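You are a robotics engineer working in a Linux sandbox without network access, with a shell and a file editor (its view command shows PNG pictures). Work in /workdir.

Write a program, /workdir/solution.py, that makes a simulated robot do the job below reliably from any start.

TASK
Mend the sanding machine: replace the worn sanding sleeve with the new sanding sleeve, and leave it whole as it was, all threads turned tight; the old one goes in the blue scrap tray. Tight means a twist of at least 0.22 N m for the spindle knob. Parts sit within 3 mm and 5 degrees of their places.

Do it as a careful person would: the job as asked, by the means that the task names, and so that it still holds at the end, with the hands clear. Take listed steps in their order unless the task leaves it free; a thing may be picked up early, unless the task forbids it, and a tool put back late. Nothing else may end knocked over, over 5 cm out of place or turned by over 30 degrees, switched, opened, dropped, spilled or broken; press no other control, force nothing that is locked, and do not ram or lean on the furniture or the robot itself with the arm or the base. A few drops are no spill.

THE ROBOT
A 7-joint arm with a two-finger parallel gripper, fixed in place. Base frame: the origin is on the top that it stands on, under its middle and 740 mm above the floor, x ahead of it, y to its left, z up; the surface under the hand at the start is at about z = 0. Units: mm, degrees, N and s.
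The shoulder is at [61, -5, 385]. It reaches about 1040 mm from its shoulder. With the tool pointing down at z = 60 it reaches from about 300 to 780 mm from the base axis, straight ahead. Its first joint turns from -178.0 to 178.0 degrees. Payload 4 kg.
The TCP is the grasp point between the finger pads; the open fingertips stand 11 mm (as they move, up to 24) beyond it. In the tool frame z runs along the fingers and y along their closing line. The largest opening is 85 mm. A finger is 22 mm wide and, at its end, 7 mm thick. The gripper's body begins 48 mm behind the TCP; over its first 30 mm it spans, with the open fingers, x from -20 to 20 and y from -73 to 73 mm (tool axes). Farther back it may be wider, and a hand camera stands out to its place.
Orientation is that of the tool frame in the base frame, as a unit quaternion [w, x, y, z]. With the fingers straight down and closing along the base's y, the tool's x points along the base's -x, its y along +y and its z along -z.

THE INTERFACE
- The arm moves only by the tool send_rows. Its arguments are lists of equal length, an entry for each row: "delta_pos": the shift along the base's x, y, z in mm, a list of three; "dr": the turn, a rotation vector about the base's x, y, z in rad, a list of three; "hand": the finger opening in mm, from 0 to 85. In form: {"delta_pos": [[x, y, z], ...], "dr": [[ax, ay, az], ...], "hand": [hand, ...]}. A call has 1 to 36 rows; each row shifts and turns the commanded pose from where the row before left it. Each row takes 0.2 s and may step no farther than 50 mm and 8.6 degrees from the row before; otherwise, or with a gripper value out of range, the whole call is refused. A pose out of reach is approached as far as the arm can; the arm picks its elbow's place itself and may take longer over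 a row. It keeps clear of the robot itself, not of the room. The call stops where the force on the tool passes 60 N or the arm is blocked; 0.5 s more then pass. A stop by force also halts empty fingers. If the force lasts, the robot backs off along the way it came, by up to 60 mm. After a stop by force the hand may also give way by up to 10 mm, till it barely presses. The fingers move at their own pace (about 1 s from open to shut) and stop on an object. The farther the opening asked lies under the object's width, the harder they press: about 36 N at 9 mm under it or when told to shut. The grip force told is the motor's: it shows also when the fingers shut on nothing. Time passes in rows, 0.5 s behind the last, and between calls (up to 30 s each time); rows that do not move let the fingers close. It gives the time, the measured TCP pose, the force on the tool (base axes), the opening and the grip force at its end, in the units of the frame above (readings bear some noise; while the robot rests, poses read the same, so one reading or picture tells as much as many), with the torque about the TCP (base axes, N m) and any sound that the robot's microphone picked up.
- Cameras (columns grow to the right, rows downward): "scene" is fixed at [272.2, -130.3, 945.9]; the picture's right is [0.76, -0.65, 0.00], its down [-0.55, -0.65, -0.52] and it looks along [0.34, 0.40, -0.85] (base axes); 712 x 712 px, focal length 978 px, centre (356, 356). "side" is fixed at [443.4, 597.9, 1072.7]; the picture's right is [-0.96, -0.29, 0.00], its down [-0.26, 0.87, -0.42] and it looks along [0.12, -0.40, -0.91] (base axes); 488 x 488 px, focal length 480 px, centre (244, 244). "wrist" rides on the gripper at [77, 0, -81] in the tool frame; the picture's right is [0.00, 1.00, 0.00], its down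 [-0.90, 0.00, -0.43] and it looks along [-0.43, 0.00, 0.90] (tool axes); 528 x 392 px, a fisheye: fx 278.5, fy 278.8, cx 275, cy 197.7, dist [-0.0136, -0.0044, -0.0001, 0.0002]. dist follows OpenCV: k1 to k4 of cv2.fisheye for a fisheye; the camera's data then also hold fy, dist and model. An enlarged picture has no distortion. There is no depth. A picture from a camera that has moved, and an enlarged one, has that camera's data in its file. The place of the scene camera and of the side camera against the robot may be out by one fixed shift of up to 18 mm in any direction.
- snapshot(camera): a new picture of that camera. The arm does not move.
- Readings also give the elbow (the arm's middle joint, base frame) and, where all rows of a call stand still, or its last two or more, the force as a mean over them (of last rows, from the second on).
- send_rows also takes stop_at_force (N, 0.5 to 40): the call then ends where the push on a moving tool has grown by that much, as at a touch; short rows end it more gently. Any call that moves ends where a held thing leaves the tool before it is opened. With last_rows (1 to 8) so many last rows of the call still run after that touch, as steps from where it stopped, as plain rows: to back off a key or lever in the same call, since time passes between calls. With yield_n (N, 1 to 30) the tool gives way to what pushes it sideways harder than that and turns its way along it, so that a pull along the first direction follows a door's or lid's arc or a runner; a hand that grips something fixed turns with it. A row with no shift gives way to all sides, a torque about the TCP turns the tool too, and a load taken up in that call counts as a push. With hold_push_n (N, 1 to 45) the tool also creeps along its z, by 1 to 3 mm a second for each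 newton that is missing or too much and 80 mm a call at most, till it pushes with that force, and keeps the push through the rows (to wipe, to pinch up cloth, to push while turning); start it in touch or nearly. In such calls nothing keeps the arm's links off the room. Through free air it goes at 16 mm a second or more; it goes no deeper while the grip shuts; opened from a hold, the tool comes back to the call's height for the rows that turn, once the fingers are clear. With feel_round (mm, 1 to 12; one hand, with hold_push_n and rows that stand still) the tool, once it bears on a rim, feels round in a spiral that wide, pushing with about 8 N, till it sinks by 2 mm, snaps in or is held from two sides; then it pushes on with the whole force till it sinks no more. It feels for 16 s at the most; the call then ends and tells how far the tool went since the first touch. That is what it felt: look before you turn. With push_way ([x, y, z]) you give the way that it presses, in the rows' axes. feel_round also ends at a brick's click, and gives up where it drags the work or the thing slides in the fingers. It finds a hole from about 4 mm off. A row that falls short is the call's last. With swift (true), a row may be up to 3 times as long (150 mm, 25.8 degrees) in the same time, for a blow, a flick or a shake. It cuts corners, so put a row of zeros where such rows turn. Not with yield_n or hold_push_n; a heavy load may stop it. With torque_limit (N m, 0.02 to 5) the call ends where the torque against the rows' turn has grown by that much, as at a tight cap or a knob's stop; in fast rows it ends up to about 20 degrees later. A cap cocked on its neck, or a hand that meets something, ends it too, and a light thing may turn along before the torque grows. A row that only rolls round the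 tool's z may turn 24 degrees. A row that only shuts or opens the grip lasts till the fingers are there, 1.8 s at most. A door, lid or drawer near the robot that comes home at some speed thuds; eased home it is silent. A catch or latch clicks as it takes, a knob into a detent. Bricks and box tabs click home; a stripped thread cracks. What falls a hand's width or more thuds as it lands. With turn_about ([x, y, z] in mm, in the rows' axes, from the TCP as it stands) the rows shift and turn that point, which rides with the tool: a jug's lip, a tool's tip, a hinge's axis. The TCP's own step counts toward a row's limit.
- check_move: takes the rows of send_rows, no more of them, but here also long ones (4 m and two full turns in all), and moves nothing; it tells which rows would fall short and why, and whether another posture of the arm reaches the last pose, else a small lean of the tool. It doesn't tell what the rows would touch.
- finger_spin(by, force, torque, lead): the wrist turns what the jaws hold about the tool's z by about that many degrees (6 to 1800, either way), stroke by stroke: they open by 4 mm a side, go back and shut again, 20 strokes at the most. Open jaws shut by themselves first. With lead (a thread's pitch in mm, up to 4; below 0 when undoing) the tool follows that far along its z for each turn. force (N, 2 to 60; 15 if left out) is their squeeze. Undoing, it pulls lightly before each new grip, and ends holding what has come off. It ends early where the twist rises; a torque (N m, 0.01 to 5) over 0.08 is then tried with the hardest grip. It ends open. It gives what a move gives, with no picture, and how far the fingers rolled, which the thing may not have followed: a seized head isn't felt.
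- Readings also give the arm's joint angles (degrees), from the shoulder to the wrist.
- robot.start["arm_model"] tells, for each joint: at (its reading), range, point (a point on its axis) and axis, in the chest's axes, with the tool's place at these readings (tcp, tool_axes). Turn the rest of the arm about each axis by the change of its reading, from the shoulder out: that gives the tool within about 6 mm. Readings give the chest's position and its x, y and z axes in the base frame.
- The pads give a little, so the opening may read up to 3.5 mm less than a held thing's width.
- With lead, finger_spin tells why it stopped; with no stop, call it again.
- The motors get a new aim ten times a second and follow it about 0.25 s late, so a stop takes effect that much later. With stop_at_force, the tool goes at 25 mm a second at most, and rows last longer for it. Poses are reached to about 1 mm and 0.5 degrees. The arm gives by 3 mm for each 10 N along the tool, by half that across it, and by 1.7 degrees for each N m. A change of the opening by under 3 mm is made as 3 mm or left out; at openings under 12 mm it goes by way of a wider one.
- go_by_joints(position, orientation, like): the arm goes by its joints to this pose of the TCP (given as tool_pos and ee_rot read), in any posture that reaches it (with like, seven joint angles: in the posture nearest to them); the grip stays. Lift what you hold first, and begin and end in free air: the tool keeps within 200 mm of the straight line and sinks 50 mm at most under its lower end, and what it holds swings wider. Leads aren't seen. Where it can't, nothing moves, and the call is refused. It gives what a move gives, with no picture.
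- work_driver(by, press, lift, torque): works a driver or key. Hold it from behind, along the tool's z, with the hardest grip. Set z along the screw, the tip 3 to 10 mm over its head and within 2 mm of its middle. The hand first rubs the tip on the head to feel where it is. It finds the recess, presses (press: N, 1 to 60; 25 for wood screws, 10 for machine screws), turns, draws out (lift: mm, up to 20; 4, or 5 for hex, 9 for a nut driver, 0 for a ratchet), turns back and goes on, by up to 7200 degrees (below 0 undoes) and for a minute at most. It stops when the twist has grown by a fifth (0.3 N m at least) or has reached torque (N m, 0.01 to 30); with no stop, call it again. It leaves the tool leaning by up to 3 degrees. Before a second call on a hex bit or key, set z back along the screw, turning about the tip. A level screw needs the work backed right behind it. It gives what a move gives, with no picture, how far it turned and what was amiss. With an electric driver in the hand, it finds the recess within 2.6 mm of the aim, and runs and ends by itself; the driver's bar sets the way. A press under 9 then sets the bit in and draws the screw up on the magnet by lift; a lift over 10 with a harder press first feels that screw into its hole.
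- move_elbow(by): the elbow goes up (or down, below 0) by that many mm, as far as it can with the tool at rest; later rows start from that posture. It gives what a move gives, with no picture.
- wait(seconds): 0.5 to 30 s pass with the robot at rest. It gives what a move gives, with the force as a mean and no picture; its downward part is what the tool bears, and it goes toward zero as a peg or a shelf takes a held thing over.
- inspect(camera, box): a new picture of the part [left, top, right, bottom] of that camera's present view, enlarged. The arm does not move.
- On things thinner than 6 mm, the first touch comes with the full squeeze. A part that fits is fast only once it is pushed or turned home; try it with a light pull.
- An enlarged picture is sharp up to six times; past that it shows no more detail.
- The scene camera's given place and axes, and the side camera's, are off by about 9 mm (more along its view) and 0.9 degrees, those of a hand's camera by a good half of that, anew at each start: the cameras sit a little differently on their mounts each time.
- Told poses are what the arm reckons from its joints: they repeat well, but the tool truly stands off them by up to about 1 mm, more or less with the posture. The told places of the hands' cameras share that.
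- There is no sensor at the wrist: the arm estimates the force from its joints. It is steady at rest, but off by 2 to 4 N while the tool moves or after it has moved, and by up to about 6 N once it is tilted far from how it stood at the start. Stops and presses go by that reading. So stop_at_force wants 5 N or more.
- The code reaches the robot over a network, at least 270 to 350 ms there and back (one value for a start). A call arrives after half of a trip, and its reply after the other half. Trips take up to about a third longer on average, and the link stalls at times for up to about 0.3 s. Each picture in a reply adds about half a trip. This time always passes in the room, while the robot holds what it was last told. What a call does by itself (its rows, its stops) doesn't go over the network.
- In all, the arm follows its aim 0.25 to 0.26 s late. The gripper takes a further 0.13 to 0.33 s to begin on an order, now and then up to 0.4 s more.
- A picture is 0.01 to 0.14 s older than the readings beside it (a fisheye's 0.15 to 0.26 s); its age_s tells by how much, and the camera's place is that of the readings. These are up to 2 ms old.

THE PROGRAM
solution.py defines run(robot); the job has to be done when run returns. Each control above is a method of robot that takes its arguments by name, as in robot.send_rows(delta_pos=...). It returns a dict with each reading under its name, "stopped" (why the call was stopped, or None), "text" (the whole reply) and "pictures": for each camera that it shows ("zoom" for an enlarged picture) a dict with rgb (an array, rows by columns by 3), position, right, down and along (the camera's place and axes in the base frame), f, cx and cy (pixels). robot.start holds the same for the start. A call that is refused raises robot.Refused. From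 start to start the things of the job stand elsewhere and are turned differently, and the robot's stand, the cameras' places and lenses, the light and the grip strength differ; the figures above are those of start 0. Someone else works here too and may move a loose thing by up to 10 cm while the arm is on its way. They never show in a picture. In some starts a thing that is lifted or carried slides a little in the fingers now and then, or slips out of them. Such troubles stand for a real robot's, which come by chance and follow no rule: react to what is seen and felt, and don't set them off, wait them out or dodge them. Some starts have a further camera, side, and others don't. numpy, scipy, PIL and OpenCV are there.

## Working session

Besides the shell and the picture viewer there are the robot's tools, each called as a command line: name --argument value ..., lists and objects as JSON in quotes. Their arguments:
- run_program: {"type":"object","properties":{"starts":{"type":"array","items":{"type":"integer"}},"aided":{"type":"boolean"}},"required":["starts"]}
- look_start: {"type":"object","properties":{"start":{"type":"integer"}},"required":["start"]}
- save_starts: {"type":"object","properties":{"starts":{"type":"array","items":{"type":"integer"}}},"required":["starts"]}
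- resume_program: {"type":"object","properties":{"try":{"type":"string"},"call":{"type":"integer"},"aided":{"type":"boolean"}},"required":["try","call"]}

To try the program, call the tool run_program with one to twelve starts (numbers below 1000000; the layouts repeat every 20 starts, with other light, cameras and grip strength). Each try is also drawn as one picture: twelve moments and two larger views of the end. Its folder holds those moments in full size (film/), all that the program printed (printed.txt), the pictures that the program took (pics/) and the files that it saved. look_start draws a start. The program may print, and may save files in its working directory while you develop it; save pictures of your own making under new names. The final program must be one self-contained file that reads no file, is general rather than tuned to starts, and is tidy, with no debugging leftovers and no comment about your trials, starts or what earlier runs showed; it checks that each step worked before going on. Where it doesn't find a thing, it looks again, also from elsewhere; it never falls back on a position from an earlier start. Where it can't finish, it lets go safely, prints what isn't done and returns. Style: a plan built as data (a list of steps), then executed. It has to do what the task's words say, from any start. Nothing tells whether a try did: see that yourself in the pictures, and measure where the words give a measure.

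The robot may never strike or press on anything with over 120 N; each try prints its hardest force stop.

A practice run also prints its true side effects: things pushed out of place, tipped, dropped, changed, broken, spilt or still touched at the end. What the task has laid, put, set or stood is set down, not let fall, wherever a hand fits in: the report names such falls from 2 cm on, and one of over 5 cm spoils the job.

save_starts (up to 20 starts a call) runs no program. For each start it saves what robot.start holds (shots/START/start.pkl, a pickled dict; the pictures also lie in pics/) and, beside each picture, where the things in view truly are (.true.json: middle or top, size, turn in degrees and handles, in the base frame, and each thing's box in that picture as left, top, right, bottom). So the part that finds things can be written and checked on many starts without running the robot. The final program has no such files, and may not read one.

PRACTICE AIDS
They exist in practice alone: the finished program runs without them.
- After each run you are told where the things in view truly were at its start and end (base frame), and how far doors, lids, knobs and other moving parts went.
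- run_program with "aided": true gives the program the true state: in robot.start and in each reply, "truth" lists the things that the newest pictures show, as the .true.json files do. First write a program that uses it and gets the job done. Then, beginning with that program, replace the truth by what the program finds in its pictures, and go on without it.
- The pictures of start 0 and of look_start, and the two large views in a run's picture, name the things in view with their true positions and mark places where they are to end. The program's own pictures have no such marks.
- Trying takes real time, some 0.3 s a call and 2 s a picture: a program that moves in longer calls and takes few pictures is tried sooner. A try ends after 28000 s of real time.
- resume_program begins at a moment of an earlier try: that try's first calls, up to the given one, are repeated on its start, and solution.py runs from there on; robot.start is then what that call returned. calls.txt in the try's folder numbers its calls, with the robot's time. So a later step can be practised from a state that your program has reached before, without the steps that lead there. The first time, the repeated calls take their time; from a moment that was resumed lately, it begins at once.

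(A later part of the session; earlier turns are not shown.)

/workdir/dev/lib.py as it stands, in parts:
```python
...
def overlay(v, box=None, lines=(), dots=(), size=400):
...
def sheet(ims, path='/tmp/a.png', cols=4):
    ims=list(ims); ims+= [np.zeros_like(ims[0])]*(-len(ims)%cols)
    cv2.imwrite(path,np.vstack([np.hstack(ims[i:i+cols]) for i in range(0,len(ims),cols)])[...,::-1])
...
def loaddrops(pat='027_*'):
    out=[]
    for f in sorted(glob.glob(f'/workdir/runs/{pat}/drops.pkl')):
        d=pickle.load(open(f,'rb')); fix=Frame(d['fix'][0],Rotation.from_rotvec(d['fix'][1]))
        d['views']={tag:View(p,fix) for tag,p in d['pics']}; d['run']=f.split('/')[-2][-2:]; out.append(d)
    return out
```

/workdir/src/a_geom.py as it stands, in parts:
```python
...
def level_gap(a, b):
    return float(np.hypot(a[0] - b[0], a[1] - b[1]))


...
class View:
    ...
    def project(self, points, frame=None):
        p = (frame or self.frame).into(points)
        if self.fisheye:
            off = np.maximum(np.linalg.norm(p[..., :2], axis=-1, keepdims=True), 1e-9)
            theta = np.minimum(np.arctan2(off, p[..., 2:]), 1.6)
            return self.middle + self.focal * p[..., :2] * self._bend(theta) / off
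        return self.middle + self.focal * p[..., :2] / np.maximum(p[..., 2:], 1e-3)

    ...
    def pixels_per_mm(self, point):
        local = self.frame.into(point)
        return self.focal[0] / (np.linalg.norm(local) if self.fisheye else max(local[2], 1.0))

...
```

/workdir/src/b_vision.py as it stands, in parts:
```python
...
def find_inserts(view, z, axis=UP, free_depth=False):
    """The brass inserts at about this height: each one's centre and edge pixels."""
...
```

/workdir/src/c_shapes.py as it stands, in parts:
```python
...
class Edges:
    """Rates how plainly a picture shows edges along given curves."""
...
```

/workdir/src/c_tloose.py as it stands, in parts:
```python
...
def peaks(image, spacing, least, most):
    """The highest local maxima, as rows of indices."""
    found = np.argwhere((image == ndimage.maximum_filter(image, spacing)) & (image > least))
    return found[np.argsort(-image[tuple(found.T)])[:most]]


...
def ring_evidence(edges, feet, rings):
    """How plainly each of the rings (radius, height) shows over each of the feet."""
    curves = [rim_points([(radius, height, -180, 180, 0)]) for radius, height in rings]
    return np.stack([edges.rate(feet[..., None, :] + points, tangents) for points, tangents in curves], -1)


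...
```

```bash
cd /workdir && cat src/e_job.py; cat dev/hdr.py dev/build.sh dev/logger.py
```

```text
# --------------------------------------------------------------------- job

def surround(place, part, extra=0.0):
    """Points round a part, for the camera to take in."""
    return np.vstack([circle(place.foot + h * place.axis, 23 + extra, place.axis, 12) for h in (0, part.height)])


class Job:
    """What is known of the bench, and the steps of the repair."""

    def __init__(self, robot):
        self.robot, self.arm = robot, Arm(robot)
        self.spindle = self.table_turn = self.tray = None
        self.sightings = []
        self.places = {}
        self.held = self.in_hand = None
        self.strength = 35.0

    # ---- what is where

    @property
    def outward(self):
        return azimuth(self.spindle)

    def on_spindle(self, z):
        return at_height(self.spindle, z)

    def floor_under(self, point):
        local = about_vertical(-self.table_turn).apply(point - self.spindle)
        return TABLE_Z if np.abs(local[:2]).max() < TABLE_HALF else 0.0

    def clearance(self, pos, rot, opening, ignore=None):
        """The gap between the hand, above its pads, and the machine or the loose parts."""
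        points = Frame(pos, rot).out(hand_points(opening))
        local = np.abs(about_vertical(-self.table_turn).apply(points - self.spindle))
        beside = np.linalg.norm(np.maximum(local[:, :2] - TABLE_HALF, 0), axis=1)
        gaps = [np.maximum(beside, 3 * (points[:, 2] - TABLE_Z) + 12)]
        posts = [(self.spindle, 200)] + [(place.foot, place.foot[2] + part.height)
                                         for part, place in self.places.items() if part != ignore]
        for foot, top in posts:
            gaps.append(np.maximum(np.linalg.norm(points[:, :2] - foot[:2], axis=1) - 30, points[:, 2] - top))
        return float(np.min(gaps))

    def best_attitude(self, pos, options, opening, ignore=None):
        """The (heading, lean) that is within reach, clear of things and easiest on the wrist."""
        def cost(option):
            rot = attitude(*option)
            margin = min(reach_margin(pos + dz * UP, rot) for dz in (0, 60))
            swing = abs(swing_of(pos, rot))
            return (4 * max(0, 25 - self.clearance(pos, rot, opening, ignore)) + 6 * max(0, 15 - margin)
                    + 0.6 * abs(option[1]) + 0.05 * swing + 10 * max(0, swing - 135))
        return min(options, key=cost)

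    def travel(self, pos, rot, opening=None):
        """Up, over the spindle's height, and down to the pose."""
        arm = self.arm
        hanging = 25.0 if self.held is None else np.linalg.norm(self.in_hand.foot) + 5
        safe = 208 + hanging
        if level_gap(arm.aim.pos, pos) > 25 or angle_between(arm.aim.rot.apply([1, 0, 0]), rot.apply([1, 0, 0])) > 20:
            arm.rise_to(safe)
            arm.move(at_height(pos, max(safe, pos[2])), rot, opening)
            self.check_hold()
        if np.linalg.norm(arm.aim.pos - pos) > 0.01 or (arm.aim.rot * rot.inv()).magnitude() > 0.001:
            arm.move(pos, rot, opening)

    def overview(self, point, height=330.0):
        """A wide view from straight above the point."""
        way = towards(azimuth(point))
        distance = np.clip(np.hypot(*point[:2]) - 30, 440, 720)
        self.travel(distance * way + height * UP, attitude(azimuth(point), 25))
        return self.arm.look()

    # ---- finding the machine

    def find_machine(self):
        arm = self.arm
        views = [View(picture) for picture in self.robot.start["pictures"].values()]
        trays = [view.on_level(outlines[0], TRAY_RIM / 2).mean(0)
                 for view in views if (outlines := blue_outlines(view))]
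        bearings = [azimuth(tray) for tray in trays if 400 < np.hypot(*tray[:2]) < 1200][:1]
        bearings += [azimuth(arm.pos) + turn for turn in (0, 45, -45, 90, -90)]
        arm.rise_to(380)
        for bearing in bearings:
            if abs(wrap(bearing)) < 130:
                arm.jump(480 * towards(bearing) + 400 * UP, attitude(bearing, 25))
                found = find_machine(arm.look())
                if found is not None:
                    self.spindle = at_height(found, 0)
                    return
        raise Setback("the machine is not in sight")

    def sight_spindle(self):
        """Adds a picture of the throat ring and the knob to those that place the spindle and the camera."""
        view = self.arm.look(np.vstack([circle(self.on_spindle(TABLE_Z), THROAT_RADIUS),
                                        circle(self.on_spindle(KNOB_TOP), 21)]), 14)
        throat = find_throat(view, self.spindle, 16)
        inserts = [found for found in find_inserts(view, KNOB_TOP, free_depth=True)
                   if np.linalg.norm(found[0] - self.on_spindle(KNOB_TOP)) < 35]
        if throat is None or not inserts:
            raise Setback("the knob and the throat ring are not both in sight")
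        self.sightings.append((view, throat[1], inserts[0][1]))
        self.arm.fix, foot, slack = calibrate(self.sightings, self.spindle)
        if slack > 3:
            self.sightings.clear()
            raise Setback("the pictures of the spindle disagree")
        self.spindle = at_height(foot, 0)
        view.frame = view.told * self.arm.fix
        return view

    def measure_machine(self):
        arm = self.arm
        wide = self.overview(self.spindle)
        found = find_machine(wide)
        if found is None:
            self.find_machine()
            raise Setback("the machine was not where it seemed to be")
        self.spindle = at_height(found, 0)
        for swing, z in ((0, 290), (120, 240), (0, 240), (-120, 240)):
            arm.move(self.on_spindle(z), attitude(self.outward + swing))
            view = self.sight_spindle()
        self.places[KNOB] = Place(self.on_spindle(KNOB_SEAT), UP, knob_turn(view, self.on_spindle(KNOB_TOP)))
        wide.frame = wide.told * arm.fix
        self.table_turn = table_turn(wide, self.spindle)
        self.tray = find_tray(wide)
        if (sleeve := self.spot(NEW, wide)) is not None:
            self.places[NEW] = sleeve

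    # ---- finding loose parts

    def spot(self, part, view, near=None):
        """The part's place in this view, or None."""
        if part == NEW:
            fits = [fit_resting_sleeve(view, outline, (0.0,)) for outline in red_outlines(view)[:4]]
            fits = [fit for fit in fits if fit[2] > 0.6 and (fit[0] - self.spindle) @ unit(self.spindle) < 100]
            if fits:
                middle, axis, _ = max(fits, key=lambda fit: fit[2])
                return Place(middle - axis * SLEEVE_LENGTH / 2, axis)
        if part == KNOB:
            for top, _ in find_inserts(view, TABLE_Z + INSERT_HEIGHT):
                return Place(top - INSERT_HEIGHT * UP, UP, knob_turn(view, top))
        if part == WASHER:
            foot, evidence = find_washer(view, *((near.foot, 12) if near else (self.on_spindle(TABLE_Z), 100)))
            if evidence > 0.45:
                return Place(foot, UP)
        return None

    def look_at(self, part, extra=12.0):
        """Looks closely at where the part was last seen. Gives its place, or None if it is not there."""
        known = self.places[part]
        place = self.spot(part, self.arm.look(surround(known, part, extra)), known)
        if place is None or level_gap(place.foot, known.foot) > extra + 10:
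            return None
        self.places[part] = place
        return place

    def search(self, part):
        known = self.places.pop(part, None)
        for point in [self.spindle if known is None else known.foot, 0.7 * self.spindle]:
            place = self.spot(part, self.overview(point))
            if place is not None:
                self.places[part] = place
                return place
        raise Setback(f"the {part.name} is not in sight")

    # ---- holding

    def close_on(self, part, place):
        arm = self.arm
        gentle = float(np.clip(part.width - 175 / self.strength, 36, 38.5))
        arm.grip(part.squeeze or gentle)
        if abs(arm.opening - part.width) > 2.5:
            arm.grip(part.clear)
            raise Setback(f"the fingers did not shut on the {part.name}")
        self.note_hold(part, place, tool_frame(arm.reading))
        self.places.pop(part, None)

    def note_hold(self, part, place, tool):
        self.held, self.in_hand = part, Place(tool.into(place.foot) * [1, 0, 1], tool.rot.inv().apply(place.axis))

    def held_place(self, tool=None):
        tool = tool or tool_frame(self.arm.reading)
        return Place(tool.out(self.in_hand.foot), tool.rot.apply(self.in_hand.axis))

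    def check_hold(self):
        if self.held is not None and self.arm.opening < self.arm.asked + 2:
            part, self.held = self.held, None
            raise Setback(f"the {part.name} slipped out of the fingers")

    def pose_for(self, foot, heading):
        """The tool's pose that holds the part upright with its foot there."""
        rot = attitude(heading, lean_of(self.in_hand.axis))
        return foot - rot.apply(self.in_hand.foot), rot

    def let_go(self, rise):
        part, place = self.held, self.held_place()
        self.arm.grip(part.clear)
        self.held = None
        self.arm.move(self.arm.aim.pos + rise * UP)
        return place

    def lower_to(self, z, force=7.0, step=2.0):
        """Lowers the held part until it bears on something. Gives its foot's height over z."""
        for _ in range(3):
            before = self.held_place().foot[2]
            touched = self.arm.feel((z - 6 - before) * UP, force, step)
            height = self.held_place().foot[2] - z
            if not touched or height < 2 or before - z - height < 0.7:
                break
        return height

    def pick_up(self, part):
        arm = self.arm
        for _ in range(5):
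            place = self.places.get(part) or self.search(part)
            headings = np.arange(0, 360, 10) if place.turn is None else place.turn + np.arange(0, 360, 60)
            leans = (0, -10, -20, -30, 10, 20, 30) if part == NEW else (0,)
            rot = attitude(*self.best_attitude(place.foot + part.grip * UP, [(h, l) for h in headings for l in leans],
                                               part.clear, part))
            self.travel(place.foot + (part.height + 55) * UP, rot, part.clear)
            if (place := self.look_at(part)) is None:
                self.search(part)
                continue
            grip = place.foot + part.grip * UP
            arm.move(place.foot + (part.height + 30) * UP)
            blocked = arm.feel(grip - arm.aim.pos, 9, 5)
            if not blocked:
                place = self.look_at(part, 4)
            if blocked or place is None or level_gap(place.foot, arm.pos) > 4:
                arm.shift((part.height + 55 - part.grip) * UP)
                continue
            self.close_on(part, place)
            return
        raise Setback(f"the {part.name} could not be picked up")

    def measure_hold(self):
        """Measures where the part sits in the fingers. Tells whether it was seen there."""
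        view = self.arm.look(surround(self.held_place(), self.held, 6), 4)
        seen, evidence = fit_held(view, self.held, self.arm.tool_in(view), self.in_hand)
        if evidence > 0.45:
            self.in_hand = seen
        return evidence > 0.45

    def park(self, side):
        """Stands the held part on the machine's table, to one side of the spindle."""
        part, heading = self.held, self.outward + side
        spot = self.on_spindle(TABLE_Z) + 78 * towards(heading)
        self.travel(*self.pose_for(spot + 10 * UP, heading))
        self.check_hold()
        if self.lower_to(TABLE_Z) > 8:
            raise Setback(f"something is under the {part.name}")
        self.places[part] = Place(at_height(self.let_go(45).foot, TABLE_Z), UP)
        if self.look_at(part) is None:
            raise Setback(f"the {part.name} is not standing where it was put")

    def line_up(self, z, swings=(0, 40, -40, 80, -80, 110, -110)):
        """Brings the held part over the spindle with its foot at z, by what one picture shows of both."""
        arm = self.arm
        heading = self.outward + max(swings, key=lambda swing: min(
            30, *(reach_margin(*self.pose_for(self.on_spindle(h), self.outward + swing)) for h in (SLEEVE_SEAT, z))))
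        self.travel(*self.pose_for(self.on_spindle(z), heading))
        self.check_hold()
        if not self.measure_hold():
            raise Setback(f"the {self.held.name} sits askew in the fingers")
        view = arm.look(circle(self.on_spindle(TABLE_Z), THROAT_RADIUS), 15)
        throat, _, share = fit_circle(view, shade(view), self.on_spindle(TABLE_Z), THROAT_RADIUS, 1, 0.12, (3, 1.2))
        axis = throat if share > 0.3 and level_gap(throat, self.spindle) < 2.5 else self.spindle
        return axis, heading

    def centre_at(self, axis, z, heading):
        self.arm.move(*self.pose_for(at_height(axis, z), heading), step=8)

    # ---- taking apart

    def regrip(self, back, rise=0.0):
        """Opens, rolls back by a whole number of lobes and shuts on the knob again."""
        arm = self.arm
        level = Frame(arm.aim.pos + rise * UP, arm.aim.rot)
        frames = [level, level] + arm.rolled(back, start=level)
        frames += [frames[-1]] * 3
        arm.follow(frames, [arm.asked] + [KNOB.clear - 3] * (len(frames) - 2) + [KNOB.squeeze])
        if abs(arm.opening - KNOB.width) > 6.5:
            raise Setback("the fingers lost the knob")

    def grasp_fitted_knob(self, side):
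        """Takes the knob on the spindle by its flats, with the wrist swung far to one side."""
        arm, place = self.arm, self.places[KNOB]
        swing = side * (SWING - 30)
        swing += wrap(place.turn - self.outward - swing, 60)
        grip = self.on_spindle(place.foot[2] + KNOB.grip)
        self.travel(grip + 32 * UP, attitude(self.outward + swing), KNOB.clear)
        if arm.feel(grip - arm.aim.pos, 9, 5):
            raise Setback("the fingers met something beside the knob")
        return swing

    def unscrew_knob(self):
        arm = self.arm
        swing = self.grasp_fitted_knob(-1)
        self.sight_spindle()
        foot = self.on_spindle(KNOB_SEAT)
        self.close_on(KNOB, Place(foot, UP))
        self.strength = arm.reading["grasp_force"]
        for _ in range(14):
            stroke = SWING - swing
            rise, start = THREAD_PITCH * stroke / 360, arm.pos[2]
            self.note_hold(KNOB, Place(foot, UP), tool_frame(arm.reading))
            frames = arm.rolled(stroke, rise)
            if arm.follow(frames + [Frame(frames[-1].pos + 4.5 * UP, frames[-1].rot)] * 2):
                raise Setback("the knob would not turn")
            if arm.pos[2] - start - rise > 2.2:
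                arm.move(arm.aim.pos + 22 * UP, step=8)
                self.check_hold()
                return
            foot, swing = foot + rise * UP, -SWING
            self.regrip(-2 * SWING, -4.5)
        raise Setback("the knob does not come off")

    def park_knob(self):
        self.park(-90)

    def remove_washer(self):
        arm = self.arm
        self.places[WASHER] = Place(self.on_spindle(WASHER_SEAT), UP)
        self.travel(self.on_spindle(235), attitude(self.outward), WASHER.clear)
        if (place := self.look_at(WASHER)) is None:
            raise Setback("the washer is not on the spindle")
        grip = place.foot + WASHER.grip * UP
        if arm.feel(grip - arm.aim.pos, 9, 5):
            raise Setback("the fingers met something beside the washer")
        self.close_on(WASHER, place)
        arm.move(arm.aim.pos + 38 * UP, step=8)
        self.check_hold()
        self.park(90)

    def locate_tray(self):
        for point in (self.spindle, *([self.tray[0]] if self.tray else []),
                      *(750 * towards(self.outward + turn) for turn in (25, -25))):
            if (tray := find_tray(self.overview(point))) is not None:
                self.tray = tray
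                return
        raise Setback("the scrap tray is not in sight")

    def pull_worn_sleeve(self):
        arm = self.arm
        if self.tray is None:
            self.locate_tray()
        tray, grip = self.tray[0], self.on_spindle(SLEEVE_SEAT + WORN.grip)
        lean = max((25, 30, 35, 20, 10, 0), key=lambda lean: min(
            25, reach_margin(at_height(tray, 75), attitude(azimuth(tray), lean)),
            *(reach_margin(grip + dz * UP, attitude(self.outward, lean)) for dz in (0, 125))))
        self.travel(self.on_spindle(230), attitude(self.outward, lean), WORN.clear)
        arm.move(self.on_spindle(192))
        if arm.feel(grip - arm.aim.pos, 9, 5):
            raise Setback("the fingers met something beside the worn sleeve")
        self.close_on(WORN, Place(self.on_spindle(SLEEVE_SEAT), UP))
        arm.move(arm.aim.pos + 125 * UP, step=10)
        self.check_hold()

    def scrap_worn_sleeve(self):
        arm = self.arm
        for _ in range(4):
            middle = self.tray[0]
            lean = lean_of(self.in_hand.axis)
            spot = at_height(middle, TRAY_FLOOR)
            options = [(azimuth(middle) + turn, lean) for turn in range(-60, 61, 10)]
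            heading, _ = self.best_attitude(spot + WORN.grip * UP, options, WORN.clear)
            pos, rot = self.pose_for(spot + 110 * UP, heading)
            arm.move(at_height(0.35 * self.spindle + 0.65 * pos, arm.aim.pos[2]), rot)
            arm.move(pos)
            self.check_hold()
            tray = find_tray(arm.look())
            if tray is not None and level_gap(tray[0], middle) < 12:
                break
            self.locate_tray()
        else:
            raise Setback("the scrap tray does not stay in sight")
        arm.move(self.pose_for(spot + 14 * UP, heading)[0], step=25)
        self.check_hold()
        self.lower_to(TRAY_FLOOR)
        self.places[WORN] = self.let_go(70)
        arm.look()
        arm.move(at_height(0.35 * self.spindle + 0.65 * arm.aim.pos, 235))

    # ---- putting together

    def fit_over_spindle(self, part, hover, mouth, seat, force):
        arm = self.arm
        if self.held != part:
            self.pick_up(part)
        for _ in range(4):
            axis, heading = self.line_up(hover)
            self.centre_at(axis, mouth, heading)
            if self.lower_to(seat, force, 4) < 2.5:
                self.let_go(235 - arm.aim.pos[2])
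                return
            arm.move(self.pose_for(at_height(axis, hover), heading)[0], step=10)
        raise Setback(f"the {part.name} does not go onto the spindle")

    def fit_new_sleeve(self):
        self.fit_over_spindle(NEW, THREAD_TIP + 15, WASHER_SEAT + 7, SLEEVE_SEAT, 8)
        self.arm.look(surround(Place(self.on_spindle(SLEEVE_SEAT), UP), NEW, 20))

    def fit_washer(self):
        self.fit_over_spindle(WASHER, THREAD_TIP + 14, THREAD_TIP + 4, WASHER_SEAT, 9)
        self.places[WASHER] = Place(self.on_spindle(WASHER_SEAT), UP)
        if self.look_at(WASHER) is None:
            raise Setback("the washer is not on its seat")

    def start_knob(self):
        arm = self.arm
        if self.held != KNOB:
            self.pick_up(KNOB)
        for _ in range(5):
            axis, heading = self.line_up(THREAD_TIP + 14, (SWING,))
            self.centre_at(axis, THREAD_TIP + 3, heading)
            if self.lower_to(THREAD_TIP - 6, 6) < 2.5:
                arm.shift(-2.5 * UP)
                arm.follow(arm.rolled(-2 * SWING, -THREAD_PITCH * 2 * SWING / 360), torque_limit=SEATING_TWIST)
                before = arm.pos[2]
                arm.shift(7 * UP)
                if arm.pos[2] - before < 2:
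                    arm.shift(-4.5 * UP)
                    return
            arm.move(arm.aim.pos + 20 * UP, step=10)
        raise Setback("the knob does not catch the thread")

    def snug_knob(self, slack):
        """Turns on in small steps. What the wrist's torque drops by on letting go is the knob's twist."""
        arm = self.arm
        for step in range(12):
            arm.follow(arm.rolled(-4))
            if arm.twist - slack > FINAL_TWIST or (step >= 6 and arm.twist - slack < 0.15):
                break
        loaded = arm.twist
        arm.grip(KNOB.clear)
        return loaded - arm.twist

    def tighten_knob(self):
        arm, slack = self.arm, []
        for _ in range(24):
            self.regrip(60 * ((SWING + 1 - arm.swing) // 60))
            slack.append(arm.twist)
            stroke = SWING + arm.swing
            if arm.follow(arm.rolled(-stroke, -THREAD_PITCH * stroke / 360), torque_limit=SEATING_TWIST):
                if arm.swing < 50 - SWING:
                    self.regrip(120)
                if self.snug_knob(np.median(slack)) > LEAST_TWIST:
                    self.held = None
                    arm.move(arm.aim.pos + 40 * UP)
                    return
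        raise Setback("the knob does not get tight")

    def check_machine(self):
        self.arm.look(np.vstack([circle(self.on_spindle(TABLE_Z), THROAT_RADIUS), circle(self.on_spindle(KNOB_TOP), 21)]))
        self.overview(self.spindle)


Step = namedtuple("Step", "title action tries")

PLAN = [
    Step("find the machine", Job.find_machine, 1),
    Step("measure the machine", Job.measure_machine, 3),
    Step("unscrew the spindle knob", Job.unscrew_knob, 1),
    Step("put the knob aside", Job.park_knob, 1),
    Step("take off the clamping washer", Job.remove_washer, 1),
    Step("pull off the worn sleeve", Job.pull_worn_sleeve, 1),
    Step("put the worn sleeve in the scrap tray", Job.scrap_worn_sleeve, 1),
    Step("fit the new sleeve", Job.fit_new_sleeve, 2),
    Step("fit the clamping washer", Job.fit_washer, 2),
    Step("start the knob on its thread", Job.start_knob, 2),
    Step("tighten the knob", Job.tighten_knob, 1),
    Step("check the machine", Job.check_machine, 1),
]


def run(robot):
    job = Job(robot)
    for index, step in enumerate(PLAN):
        for _ in range(step.tries):
            try:
                step.action(job)
                break
            except (Setback, robot.Refused) as setback:
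                print(f"{step.title}: {setback}")
                if job.held and job.arm.opening < job.arm.asked + 2:
                    job.held = None
                    job.arm.grip(85)
                    job.overview(job.arm.pos)
        else:
            print("Not done:", "; ".join(later.title for later in PLAN[index:]))
            return
    print("Done.")
from collections import namedtuple

import cv2
import numpy as np
from scipy import ndimage, optimize
from scipy.spatial.transform import Rotation

#!/bin/bash
cd /workdir
cat dev/hdr.py src/_const.py src/[a-z]_*.py > solution.py
if [ "$1" != final ]; then cat dev/logger.py >> solution.py; fi
if [ -n "$2" ]; then cat "$2" >> solution.py; fi
python3 -c "exec(compile(open('solution.py').read(),'solution.py','exec'))"


# ---- dev logger (not part of the final program)
import pickle, traceback, sys, time
_run = run
class _Spy:
    def __init__(s, r):
        s.tool = tool_frame(r.start); s.fits = []
        s.r, s.start, s.Refused, s.f, s.n, s.seen = r, r.start, r.Refused, open('log.txt', 'w'), 0, {}
    def say(s, *a):
        s.f.write(' '.join(map(str, a)) + '\n'); s.f.flush()
    def __getattr__(s, name):
        def call(**kw):
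            who = '<'.join(f.name for f in traceback.extract_stack()[::-1][1:7] if f.name not in ('follow', 'run', '_wrapped', 'call', '<module>', 'shift', 'main'))
            o = getattr(s.r, name)(**kw); s.n += 1
            line = f'{s.n} {name[:4]} {who[:60]}'
            if 'tool_pos' in o and name != 'inspect':
                t = tool_frame(o)
                line += f" t{o['time_s']} {o['tool_pos']} sw{swing_of(t.pos, t.rot):.0f} F{o['ft_force']} M{o['moment'][2]} o{o['opening']} g{o['grasp_force']} q7 {o['joint angles'][6]}"
                line += ' '.join([''] + [l[:200] for l in o['text'].split('\n') if not l.startswith(('chest', 'elbow', 'joints allow', 'ee_rot', 'tool_pos', 'ft_force', 'joint angles', 'grasp_force', 'opening', 'time_s', 'moment', 'mean force'))])
            s.say(line)
            if 'tool_pos' in o: s.tool = tool_frame(o)
            s.truth = o.get('truth')
            if True:
                for t in o.get('truth') or []:
                    v = (t.get('centre') or t.get('top'), t.get('tilt'))
                    if s.seen.get(t['name']) != v and 'rail' not in t['name']:
                        s.seen[t['name']] = v; s.say('      T', t['name'], v[0], *([t.get('size')] if 'leaflet' in t['name'] else []), 'yaw', t['yaw'], 'tilt', v[1], *(['rel', np.round(rel, 1).tolist()] if np.linalg.norm(rel := s.tool.into(v[0])) < 45 else []))
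            return o
        return call
def _spy_on(spy, owner, name):
    f = owner[name] if isinstance(owner, dict) else getattr(owner, name)
    def short(x):
        if isinstance(x, np.ndarray): return np.round(x, 2).tolist() if x.size <= 4 else f'[{len(x)}]'
        if isinstance(x, Frame): return [short(x.pos), short(x.rot.as_rotvec(degrees=True))]
        if isinstance(x, Part): return x.name
        if isinstance(x, (tuple, list)): return [short(y) for y in x]
        if isinstance(x, float): return round(float(x), 2)
        return x
    def _wrapped(*a, **k):
        r = f(*a, **k)
        if name == 'fit_held':
            v = a[0]; fr = lambda F: (F.pos, F.rot.as_rotvec())
            spy.fits.append(dict(rgb=v.rgb.astype(np.uint8), frame=fr(v.frame), focal=v.focal, middle=v.middle, tool=fr(a[2]), rims=a[1].rims, guess=tuple(a[3]), truth=spy.truth, n=spy.n, grounded=any(f.name == 'pick_up' for f in traceback.extract_stack())))
            pickle.dump(spy.fits, open('fits.pkl', 'wb'))
        spy.say('    =', name, short(r), *(['hand', short(a[0].in_hand)] if name == 'measure_hold' else []))
        return r
    if isinstance(owner, dict): owner[name] = _wrapped
    else: setattr(owner, name, _wrapped)
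def run(robot):
    spy = _Spy(robot)
    g = globals()
    for n in SPY_FUNCS:
        if n in g: _spy_on(spy, g, n)
        elif hasattr(Job, n): _spy_on(spy, Job, n)
        elif hasattr(Arm, n): _spy_on(spy, Arm, n)
    _f = Arm.follow
    def _wrapped(self, *a, **k):
        try: return _f(self, *a, **k)
        finally:
            t = tool_frame(self.reading)
            spy.say('      d', np.round(t.pos - self.aim.pos, 1).tolist(), np.round((t.rot * self.aim.rot.inv()).as_rotvec(degrees=True), 1).tolist())
    Arm.follow = _wrapped
    import builtins
    def _p(*a):
        builtins.print(*a); spy.say('!!', *a)
    g['print'] = _p
    _run(spy)
SPY_FUNCS = 'calibrate find_washer fit_held find_tray spot measure_hold line_up lower_to best_attitude snug_knob'.split()
```

```bash
cd /workdir && cat dev/lib.py dev/t10.py dev/xdrop.py dev/x0.py dev/lg.sh dev/ev.py; ls runs | tail -30
```

```text
import glob, pickle, json, time, os
for f in ['dev/hdr.py','src/_const.py']+sorted(glob.glob('/workdir/src/[a-z]_*.py')):
    exec(compile(open(os.path.join('/workdir',f)).read(), f, 'exec'))
np.set_printoptions(precision=2, suppress=True, linewidth=170)
def T(tr, name):
    return next((t for t in tr if name in t['name']), None)
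def loadpic(path):
    d=json.load(open(path.replace('.png','.json'))); d['rgb']=cv2.imread(path)[...,::-1].copy(); return d
def trueS(t):
    k=np.array(t['centre'][:2]); y=np.radians(round(t['yaw']/45)*45)
    M=np.array([[np.cos(y),np.sin(y)],[-np.sin(y),np.cos(y)]])
    return np.append(M.T@(np.round(M@k/10)*10),0)
def overlay(v, box=None, lines=(), dots=(), size=400):
    im=np.clip(v.rgb,0,255).astype(np.uint8)
    if box is None: box=(0,0,im.shape[1],im.shape[0])
    x0,y0,x1,y1=[int(b) for b in box]; x0=max(x0,0); y0=max(y0,0)
    im=im[y0:y1,x0:x1]; s=size/max(im.shape[:2]); im=cv2.resize(im,None,fx=s,fy=s,interpolation=cv2.INTER_CUBIC)
    f=lambda p:(((np.asarray(p)-[x0,y0]+.5)*s-.5)*8).astype(np.int32)
    for l in lines: cv2.polylines(im,[f(l)],True,(0,255,0),1,cv2.LINE_AA,3)
    for dd in dots:
        for p in f(dd): cv2.circle(im,tuple(int(a) for a in p),6,(255,255,0),-1,cv2.LINE_AA,3)
    out=np.zeros((size,size,3),np.uint8); out[:im.shape[0],:im.shape[1]]=im[:size,:size]; return out
def sheet(ims, path='/tmp/a.png', cols=4):
    ims=list(ims); ims+= [np.zeros_like(ims[0])]*(-len(ims)%cols)
    cv2.imwrite(path,np.vstack([np.hstack(ims[i:i+cols]) for i in range(0,len(ims),cols)])[...,::-1])
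def hullpx(v,pts): return cv2.convexHull(v.project(pts).astype(np.float32))[:,0]
def getfix(L):
    S=trueS(T(L['truth'],'knob')); sg=[]
    for p in L['pics']:
        if p[0]!='cal': continue
        v=View(p[1]); sg.append((v,find_throat(v,S,14)[1],find_inserts(v,KNOB_TOP,free_depth=True)[0][1]))
    return calibrate(sg,S)
def loadfits(pat):
    out=[]
    for f in sorted(glob.glob(f'/workdir/runs/{pat}/fits.pkl')):
        for d in pickle.load(open(f,'rb')):
            F=lambda a: Frame(a[0],Rotation.from_rotvec(a[1]))
            v=View.__new__(View); v.rgb=d['rgb'].astype(np.float32); v.frame=v.told=F(d['frame']); v.focal=d['focal']; v.middle=d['middle']; v.fisheye=False
            d['v']=v; d['tool']=F(d['tool']); d['run']=f.split('/')[-2]
            h=max(r[1] for r in d['rims']); d['part']='sleeve' if h>60 else 'knob' if h>15 else 'washer'
            d['t']=T(d['truth'],{'sleeve':'new sanding','knob':'knob','washer':'washer'}[d['part']]); d['guess']=Place(*d['guess'][:2])
            out.append(d)
    return out
def loaddrops(pat='027_*'):
    out=[]
    for f in sorted(glob.glob(f'/workdir/runs/{pat}/drops.pkl')):
        d=pickle.load(open(f,'rb')); fix=Frame(d['fix'][0],Rotation.from_rotvec(d['fix'][1]))
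        d['views']={tag:View(p,fix) for tag,p in d['pics']}; d['run']=f.split('/')[-2][-2:]; out.append(d)
    return out
exec(open('/workdir/dev/lib.py').read())
import sys
D=loaddrops(sys.argv[2] if len(sys.argv)>2 else '027_*')
P,name={'k':(KNOB,'spindle knob'),'w':(WASHER,'clamping washer'),'o':(WORN,'worn sanding sleeve'),'n':(NEW,'new sanding sleeve')}[sys.argv[1]]
for d in D:
    t=d['truth'][name]; c=np.array(t['centre']); floor=84 if c[2]>80 else 0; line=f"{d['run']} {t['tilt']}@{floor}"; t0=time.time()
    for tag,v in d['views'].items():
        if tag[:4] not in ('zoom',name[:4]) and tag!='wide1': continue
        centre=v.on_level(np.array(v.rgb.shape[1::-1])/2,floor); within={'zoom':200,'wide':300}.get(tag[:4],25)
        if within==25: centre=at_height(c,floor)+[6,-5,0]
        vis=v.shows(v.project(c),20) and np.abs(c-centre)[:2].max()<within
        R=FINDERS[P](v,centre,within); mid=lambda p:p.foot+P.height/2*p.axis
        hit=[(s,p) for s,p in R if level_gap(mid(p),c)<12]; bad=[s for s,p in R if level_gap(mid(p),c)>=12 and (floor==0 or level_gap(p.foot,d['spindle'])>35)]
        line+=f" |{tag[0]+tag[-1]} "+(("%.2f e%.0f t%d"%((h:=max(hit,key=lambda f:f[0]))[0],level_gap(mid(h[1]),c),angle_between(h[1].axis,UP))) if hit else 'MISS' if vis else '-')+(f" x{max(bad):.2f}" if bad else '')
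    print(line,f'{time.time()-t0:.0f}s')

import pickle
def run(robot):
    job = Job(robot); arm = job.arm
    seed = int(abs(robot.start['pictures']['scene']['position'][0]) * 1000); rng = np.random.default_rng(seed)
    job.find_machine(); job.measure_machine()
    def drop(target, lean=0):
        part = job.held
        if lean:
            arm.rise_to(260); arm.move(at_height(target, 260), attitude(job.outward + rng.uniform(-60, 60), lean)); arm.move(at_height(target, job.floor_under(target) + rng.uniform(90, 150)))
            arm.grip(85); arm.rise_to(260)
        else:
            arm.rise_to(208 + part.grip + 5)
            fr = arm.path(at_height(target, arm.aim.pos[2]), step=25); k = rng.integers(0, len(fr))
            try: arm.follow(fr, [arm.asked if i < k else 85 for i in range(len(fr))])
            except Setback: pass
            arm.grip(85)
        job.held = None
    def spot(r): return job.spindle + r * towards(job.outward + rng.uniform(90, 270))
    tilted = rng.random() < 0.5
    job.unscrew_knob(); drop(spot(rng.choice([75, 190])) if tilted else spot(78), 65 * tilted)
    job.park = lambda side: None
    job.remove_washer(); drop(spot(rng.choice([75, 190])) if tilted else spot(78), 80 * tilted)
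    job.pull_worn_sleeve(); drop(job.tray[0] * 0.6 + job.spindle * 0.4)
    try:
        job.pick_up(NEW); drop(job.spindle * 0.8 + 0.2 * arm.pos)
    except Setback as e: print(e)
    out = dict(spindle=job.spindle, fix=(arm.fix.pos, arm.fix.rot.as_rotvec()), table_turn=job.table_turn, tray=job.tray, pics=[])
    truth = {}
    def keep(tag, r):
        p = r['pictures']; p = p.get('zoom') or p['wrist']; out['pics'].append((tag, dict(p)))
        for t in r.get('truth') or []: truth[t['name']] = t
    for k, (ahead, side) in enumerate(((0, 0), (-190, 0), (-30, 190), (-30, -190))):
        job.overview(job.spindle + ahead * towards(job.outward) + side * towards(job.outward + 90))
        keep(f'wide{k}', robot.snapshot(camera='wrist'))
        keep(f'zoom{k}', robot.inspect(camera='wrist', box=[145, 60, 405, 320]))
    for name, t in list(truth.items()):
        if any(w in name for w in ('knob', 'washer', 'sleeve')):
            c = np.array(t['centre']); print(name[:9], t['centre'], t['tilt'], end='; ')
            if c[2] < -5: continue
            try: job.overview(c, 300)
            except Setback: continue
            v = arm.look(surround(Place(c - 20 * UP, UP), KNOB._replace(height=40), 35)); out['pics'].append((name, dict(rgb=v.rgb.astype(np.uint8), position=v.told.pos, right=v.told.rot.apply([1,0,0]), down=v.told.rot.apply([0,1,0]), along=v.told.rot.apply(UP), f=v.focal[0], cx=v.middle[0]+.5, cy=v.middle[1]+.5)))
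    out['truth'] = truth; print('tilted', tilted)
    pickle.dump(out, open('drops.pkl', 'wb'))

def xarm(robot, asked=None):
    st = dict(robot.start)
    if 'ee_rot' not in st: st = dict(robot.wait(seconds=0.5))
    st['pictures'] = robot.snapshot(camera='wrist')['pictures']
    robot.start = st
    arm = Arm(robot)
    arm.asked = asked if asked is not None else robot.start['opening']
    return arm
def T(o, name):
    return next((t for t in o.get('truth') or [] if name in t['name']), None)
def tell(arm, tag, name):
    s = arm.robot.snapshot(camera='wrist'); o = arm.reading; t = T(s, name); tf = tool_frame(o)
    rel = np.round(tf.into(t['centre']), 1).tolist() if t else None
    print(tag, o['time_s'], o['tool_pos'], 'o', o['opening'], 'g', o['grasp_force'], 'F', o['ft_force'], t and (t['centre'], t['yaw'], t['tilt']), 'rel', rel)
    return s
#!/bin/bash
# usage: lg.sh run_dir from_regex [nlines]
sed -n "/$2/,\$p" /workdir/runs/$1/log.txt | grep -v -E "^      d " | sed -E 's/stopped in row ([0-9]+): the (.{6}).*/STOP\1 \2/; s/<_run_code//; s/ q7 [-0-9.]+//; s/ send / /; s/<fit_over_spindle//; s/\.0([],])/\1/g; s/, /,/g' | cut -c1-170 | head -${3:-60}
import sys,re,glob,numpy as np
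# events: in-hand slides during free moves, things moved while not touched
for d in sys.argv[1:]:
    last={}; call=''; out=[]; held=False
    for l in open(d+'/log.txt'):
        if re.match(r'\d+ ',l):
            call=l.split(' t')[0][:60] if False else ' '.join(l.split()[:3])[:52]; m=re.search(r' g([\d.]+)',l)
            if m: was=held; held=float(m.group(1))>2
            if 'heard' in l or 'left the tool' in l: out.append('  %s: %s'%(call,l[l.index('q7'):].strip()[:90]))
        m=None if 'leaflet' in l else re.match(r'\s+T (.+?) (\[.*?\]) yaw (\S+) tilt (\S+)(?: rel (\[.*\]))?',l)
        if m and 'scrap ' not in l+' '*0 or m and 'tray' in l:
            n=m.group(1); p=np.array(eval(m.group(2))); rel=np.array(eval(m.group(5))) if m.group(5) else None; tilt=m.group(4)
            if n in last:
                p0,r0,h0,t0=last[n]
                if held and h0 and rel is not None and r0 is not None and np.linalg.norm(rel-r0)>2.4 and 'knob<' not in call+'<' or (held and h0 and rel is not None and r0 is not None and np.linalg.norm(rel-r0)>2.4 and 'move' in call): out.append('  %s: %s slid %s tilt %s->%s'%(call,n[:9],np.round(rel-r0,1).tolist(),t0,tilt))
                elif rel is None and np.linalg.norm(p-p0)>6 and not (held and 'sleeve' in n and 'worn' in n): out.append('  %s: %s moved %s -> %s tilt %s'%(call,n[:9],p0.tolist(),p.tolist(),tilt))
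            last[n]=(p,rel,held,tilt)
    print(d); print('\n'.join(out[:8]))
021_start60
021_start61
021_start62
021_start63
021_start64
021_start65
021_start66
021_start67
021_start68
021_start69
021_start70
021_start71
022_start62
022_start66
023_start66
024_start66
025_start66
026_start66
027_start72
027_start73
027_start74
027_start75
027_start76
027_start77
027_start78
027_start79
027_start80
027_start81
027_start82
027_start83
```

View /workdir/start0/pics/000_scene.png

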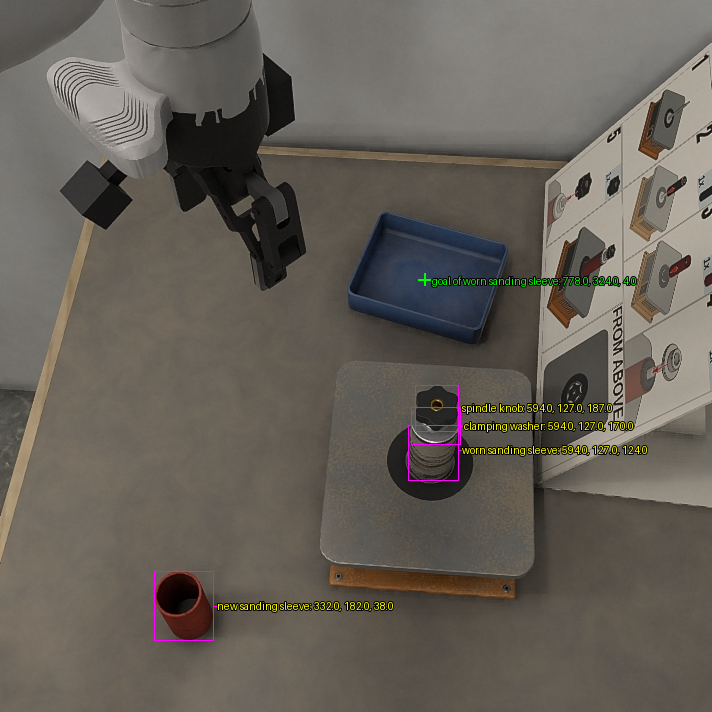

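```bash
cd /workdir && nproc && (python3 dev/t10.py n > /tmp/n.txt & python3 dev/t10.py o > /tmp/o.txt & python3 dev/t10.py k > /tmp/k.txt; wait; cat /tmp/n.txt; echo; cat /tmp/o.txt; echo; cat /tmp/k.txt)
```

```text
2
73 90@84 |z0 0.85 e1 t90 |w1 0.80 e1 t90 |z1 0.91 e1 t90 |z2 MISS |z3 - |ne 0.94 e1 t90 1s
77 90@0 |z0 0.56 e2 t90 |w1 0.95 e1 t90 |z1 0.95 e2 t90 |z2 - |z3 0.95 e1 t90 |ne 0.95 e0 t90 1s
79 0@84 |z0 0.98 e1 t0 |w1 0.70 e3 t0 |z1 0.90 e2 t0 |z2 - |z3 0.57 e3 t0 |ne 1.00 e1 t0 1s
80 90@84 |z0 0.95 e1 t90 |w1 0.82 e0 t90 |z1 0.91 e0 t90 |z2 - x0.61 |z3 0.56 e1 t90 |ne 0.93 e1 t90 1s
81 0@84 |z0 0.98 e2 t0 |w1 1.00 e2 t0 x0.52 |z1 0.99 e2 t0 |z2 - |z3 0.71 e2 t0 |ne 1.00 e1 t0 1s
82 90@0 |z0 0.95 e0 t90 |w1 0.95 e1 t90 |z1 0.95 e0 t90 |z2 - |z3 0.94 e1 t90 |ne 0.95 e1 t90 1s
83 90@84 |z0 0.95 e1 t90 x0.95 |w1 0.74 e1 t90 |z1 0.89 e1 t90 |z2 - x0.87 |z3 0.60 e0 t90 x0.59 |ne 0.95 e1 t90 2s

73 90@0 |z0 - x0.53 |w1 - x0.54 |z1 - x0.43 |z2 MISS x0.48 |z3 - x0.41 |we MISS x0.43 4s
77 90@0 |z0 - x0.52 |w1 MISS x0.52 |z1 - x0.58 |z2 0.51 e4 t90 x0.64 |z3 - x0.71 |we 0.60 e1 t90 3s
79 90@84 |z0 MISS x0.51 |w1 MISS x0.53 |z1 - x0.58 |z2 - x0.55 |z3 - x0.51 |we 0.41 e11 t90 3s
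80 90@0 |z0 - x0.54 |w1 - x0.53 |z1 - x0.54 |z2 - x0.43 |z3 - x0.64 |we MISS 2s
81 92@84 |z0 MISS x0.56 |w1 MISS x0.59 |z1 MISS x0.57 |z2 MISS x0.53 |z3 - x0.67 |we MISS 3s
82 90@84 |z0 MISS x0.68 |w1 MISS x0.55 |z1 MISS x0.66 |z2 MISS x0.50 |z3 - x0.53 |we MISS 3s
83 110@0 |z0 - x0.57 |w1 - x0.50 |z1 - x0.48 |z2 MISS x0.46 |z3 - x0.55 |we MISS x0.48 3s

73 48@84 |z0 1.16 e2 t47 x0.57 |w1 1.12 e1 t47 x0.60 |z1 1.16 e1 t47 x0.53 |z2 - x0.52 |z3 0.90 e1 t47 x0.53 |sb 1.13 e2 t47 11s
77 48@0 |z0 0.81 e1 t48 |w1 1.02 e1 t48 x0.56 |z1 1.05 e1 t48 |z2 1.18 e0 t48 |z3 - x0.56 |sb 1.34 e0 t48 5s
79 90@84 |z0 0.66 e1 t90 x0.57 |w1 0.96 e0 t89 x0.60 |z1 1.06 e0 t89 |z2 - x0.52 |z3 0.65 e4 t48 x0.73 |sb 0.66 e1 t89 9s
80 180@0 |z0 0.64 e12 t90 x0.60 |w1 1.00 e1 t180 x0.60 |z1 1.18 e2 t180 x0.55 |z2 - x0.58 |z3 0.90 e8 t48 x0.55 |sb 0.89 e2 t0 7s
81 0@84 |z0 1.09 e0 t180 x0.68 |w1 1.16 e1 t180 x0.65 |z1 1.14 e0 t180 x0.64 |z2 MISS |z3 - x0.55 |sb 1.17 e1 t180 10s
82 180@84 |z0 1.22 e1 t180 x0.58 |w1 0.97 e1 t180 x0.52 |z1 1.10 e1 t180 x0.52 |z2 MISS x0.53 |z3 0.71 e6 t48 x0.64 |sb 1.18 e1 t180 8s
83 90@0 |z0 MISS x0.66 |w1 MISS x0.55 |z1 MISS x0.51 |z2 - x0.58 |z3 MISS x0.57 |sb MISS 7s
```

```bash
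cd /workdir && cat > /tmp/v.py <<'E'
exec(open('/workdir/dev/lib.py').read())
D=loaddrops()
ims=[]
for name in ('worn sanding sleeve','spindle knob'):
  for d in D:
    v=d['views'].get(name)
    if v is not None: ims.append(overlay(v,size=300))
sheet(ims,cols=5)
E
python3 /tmp/v.py
```

```text
(no output)
```

View /tmp/a.png

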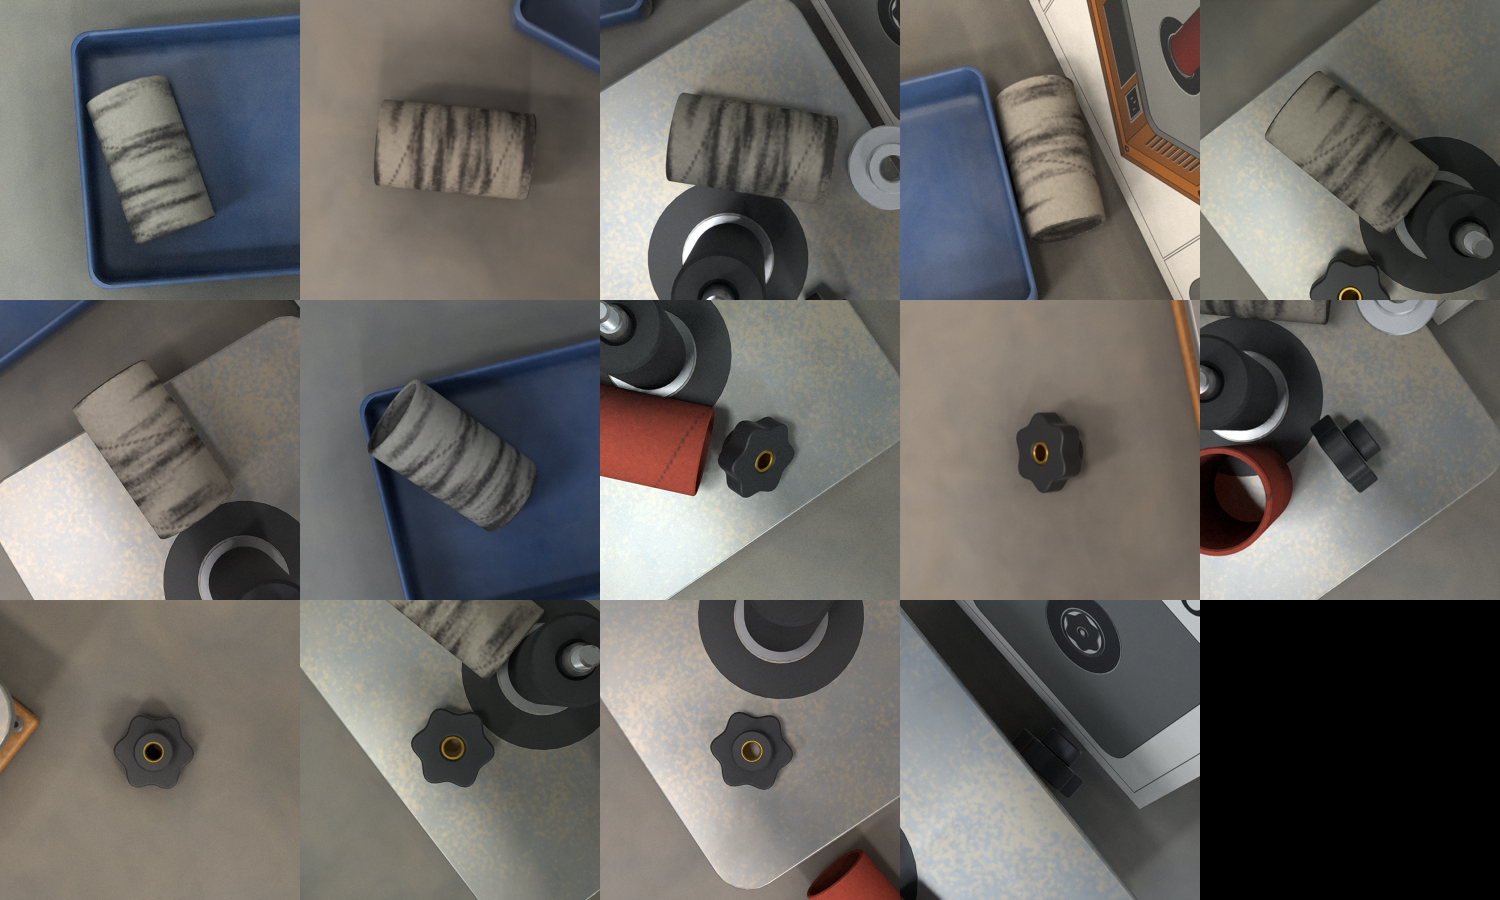

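```bash
cd /workdir && cat > /tmp/v.py <<'E'
exec(open('/workdir/dev/lib.py').read())
D=loaddrops()
ims=[]
for d in D:
    t=d['truth']['spindle knob']
    if t['tilt'] not in (0,180): continue
    c=np.array(t['centre']); floor=84 if c[2]>80 else 0
    for tag in ('spindle knob','zoom1'):
        v=d['views'][tag]
        ins=[i for i in find_inserts(v,floor+21.6) if level_gap(i[0],c)<8]
        if not ins: print(d['run'],tag,'none'); continue
        top=ins[0][0]
        E=Edges(v,top,0.15)
        R=np.arange(3,13,0.25)
        ev=ring_evidence(E,top[None],[(r,0) for r in R])[0]
        print(d['run'],t['tilt'],tag[:5],'%.1f px/mm'%v.pixels_per_mm(top),[(float(R[i]),round(float(ev[i]),2)) for (i,) in peaks(ev,3,0.1,5)])
        p=v.project(top); h=26*v.pixels_per_mm(top)
        ims.append(overlay(v,(p[0]-h,p[1]-h,p[0]+h,p[1]+h),size=400))
sheet([np.clip(255*(i/255.)**0.6,0,255).astype(np.uint8) for i in ims],cols=3)
E
python3 /tmp/v.py
python3 - <<'E'
import glob,json,numpy as np
for s in range(20):
    fs=glob.glob(f'/workdir/shots/{s}/pics/*.true.json'); th={}
    for f in fs:
        d=json.load(open(f)); d=d if isinstance(d,list) else d.get('things',d)
        for t in d: th.setdefault(t['name'],t)
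    k=np.array(th['spindle knob']['centre'][:2]); out=np.degrees(np.arctan2(k[1],k[0])); line=f'{s} r{np.hypot(*k):.0f} az{out:.0f}'
    for n,t in th.items():
        if any(w in n for w in ('leaflet','new','tray')):
            p=np.array((t.get('centre') or t.get('top'))[:2])-k
            line+=f" |{n[-9:]} {np.hypot(*p):.0f}@{(np.degrees(np.arctan2(p[1],p[0]))-out+180)%360-180:.0f}"+(f" y{(t['yaw']-out+180)%360-180:.0f}" if 'leaf' in n else '')
    print(line)
E
```

```text
80 spindle knob none
80 180 zoom1 1.1 px/mm [(3.5, 0.86), (6.0, 0.67), (9.75, 0.6), (12.75, 0.32), (11.5, 0.25)]
81 0 spind 3.6 px/mm [(5.5, 0.87), (4.5, 0.82)]
81 0 zoom1 1.4 px/mm [(4.0, 0.91), (5.75, 0.88)]
82 spindle knob none
82 180 zoom1 1.4 px/mm [(5.5, 0.79), (9.0, 0.66), (4.0, 0.63), (4.5, 0.6), (12.5, 0.24)]
0 r607 az12 |ng sleeve 268@156
1 r488 az47 |ng sleeve 172@-135
2 r567 az-81 |ng sleeve 252@-172
3 r650 az59 |ng sleeve 188@-146
4 r671 az-70 |ng sleeve 256@150
5 r607 az12 |ng sleeve 232@-164
6 r694 az17 |ng sleeve 206@-131
7 r497 az11 |ng sleeve 188@154
8 r526 az-84 |ng sleeve 290@165
9 r650 az15 |ng sleeve 151@138
10 r496 az-34 |ng sleeve 211@177
11 r497 az11 |ng sleeve 186@-136
12 r582 az16 |ng sleeve 160@127
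13 r650 az15 |ng sleeve 236@176
14 r538 az14 |ng sleeve 262@144
15 r650 az59 |ng sleeve 183@-142
16 r567 az9 |ng sleeve 269@153
17 r582 az16 |ng sleeve 205@-131
18 r582 az16 |ng sleeve 174@-155
19 r650 az15 |ng sleeve 191@178
```

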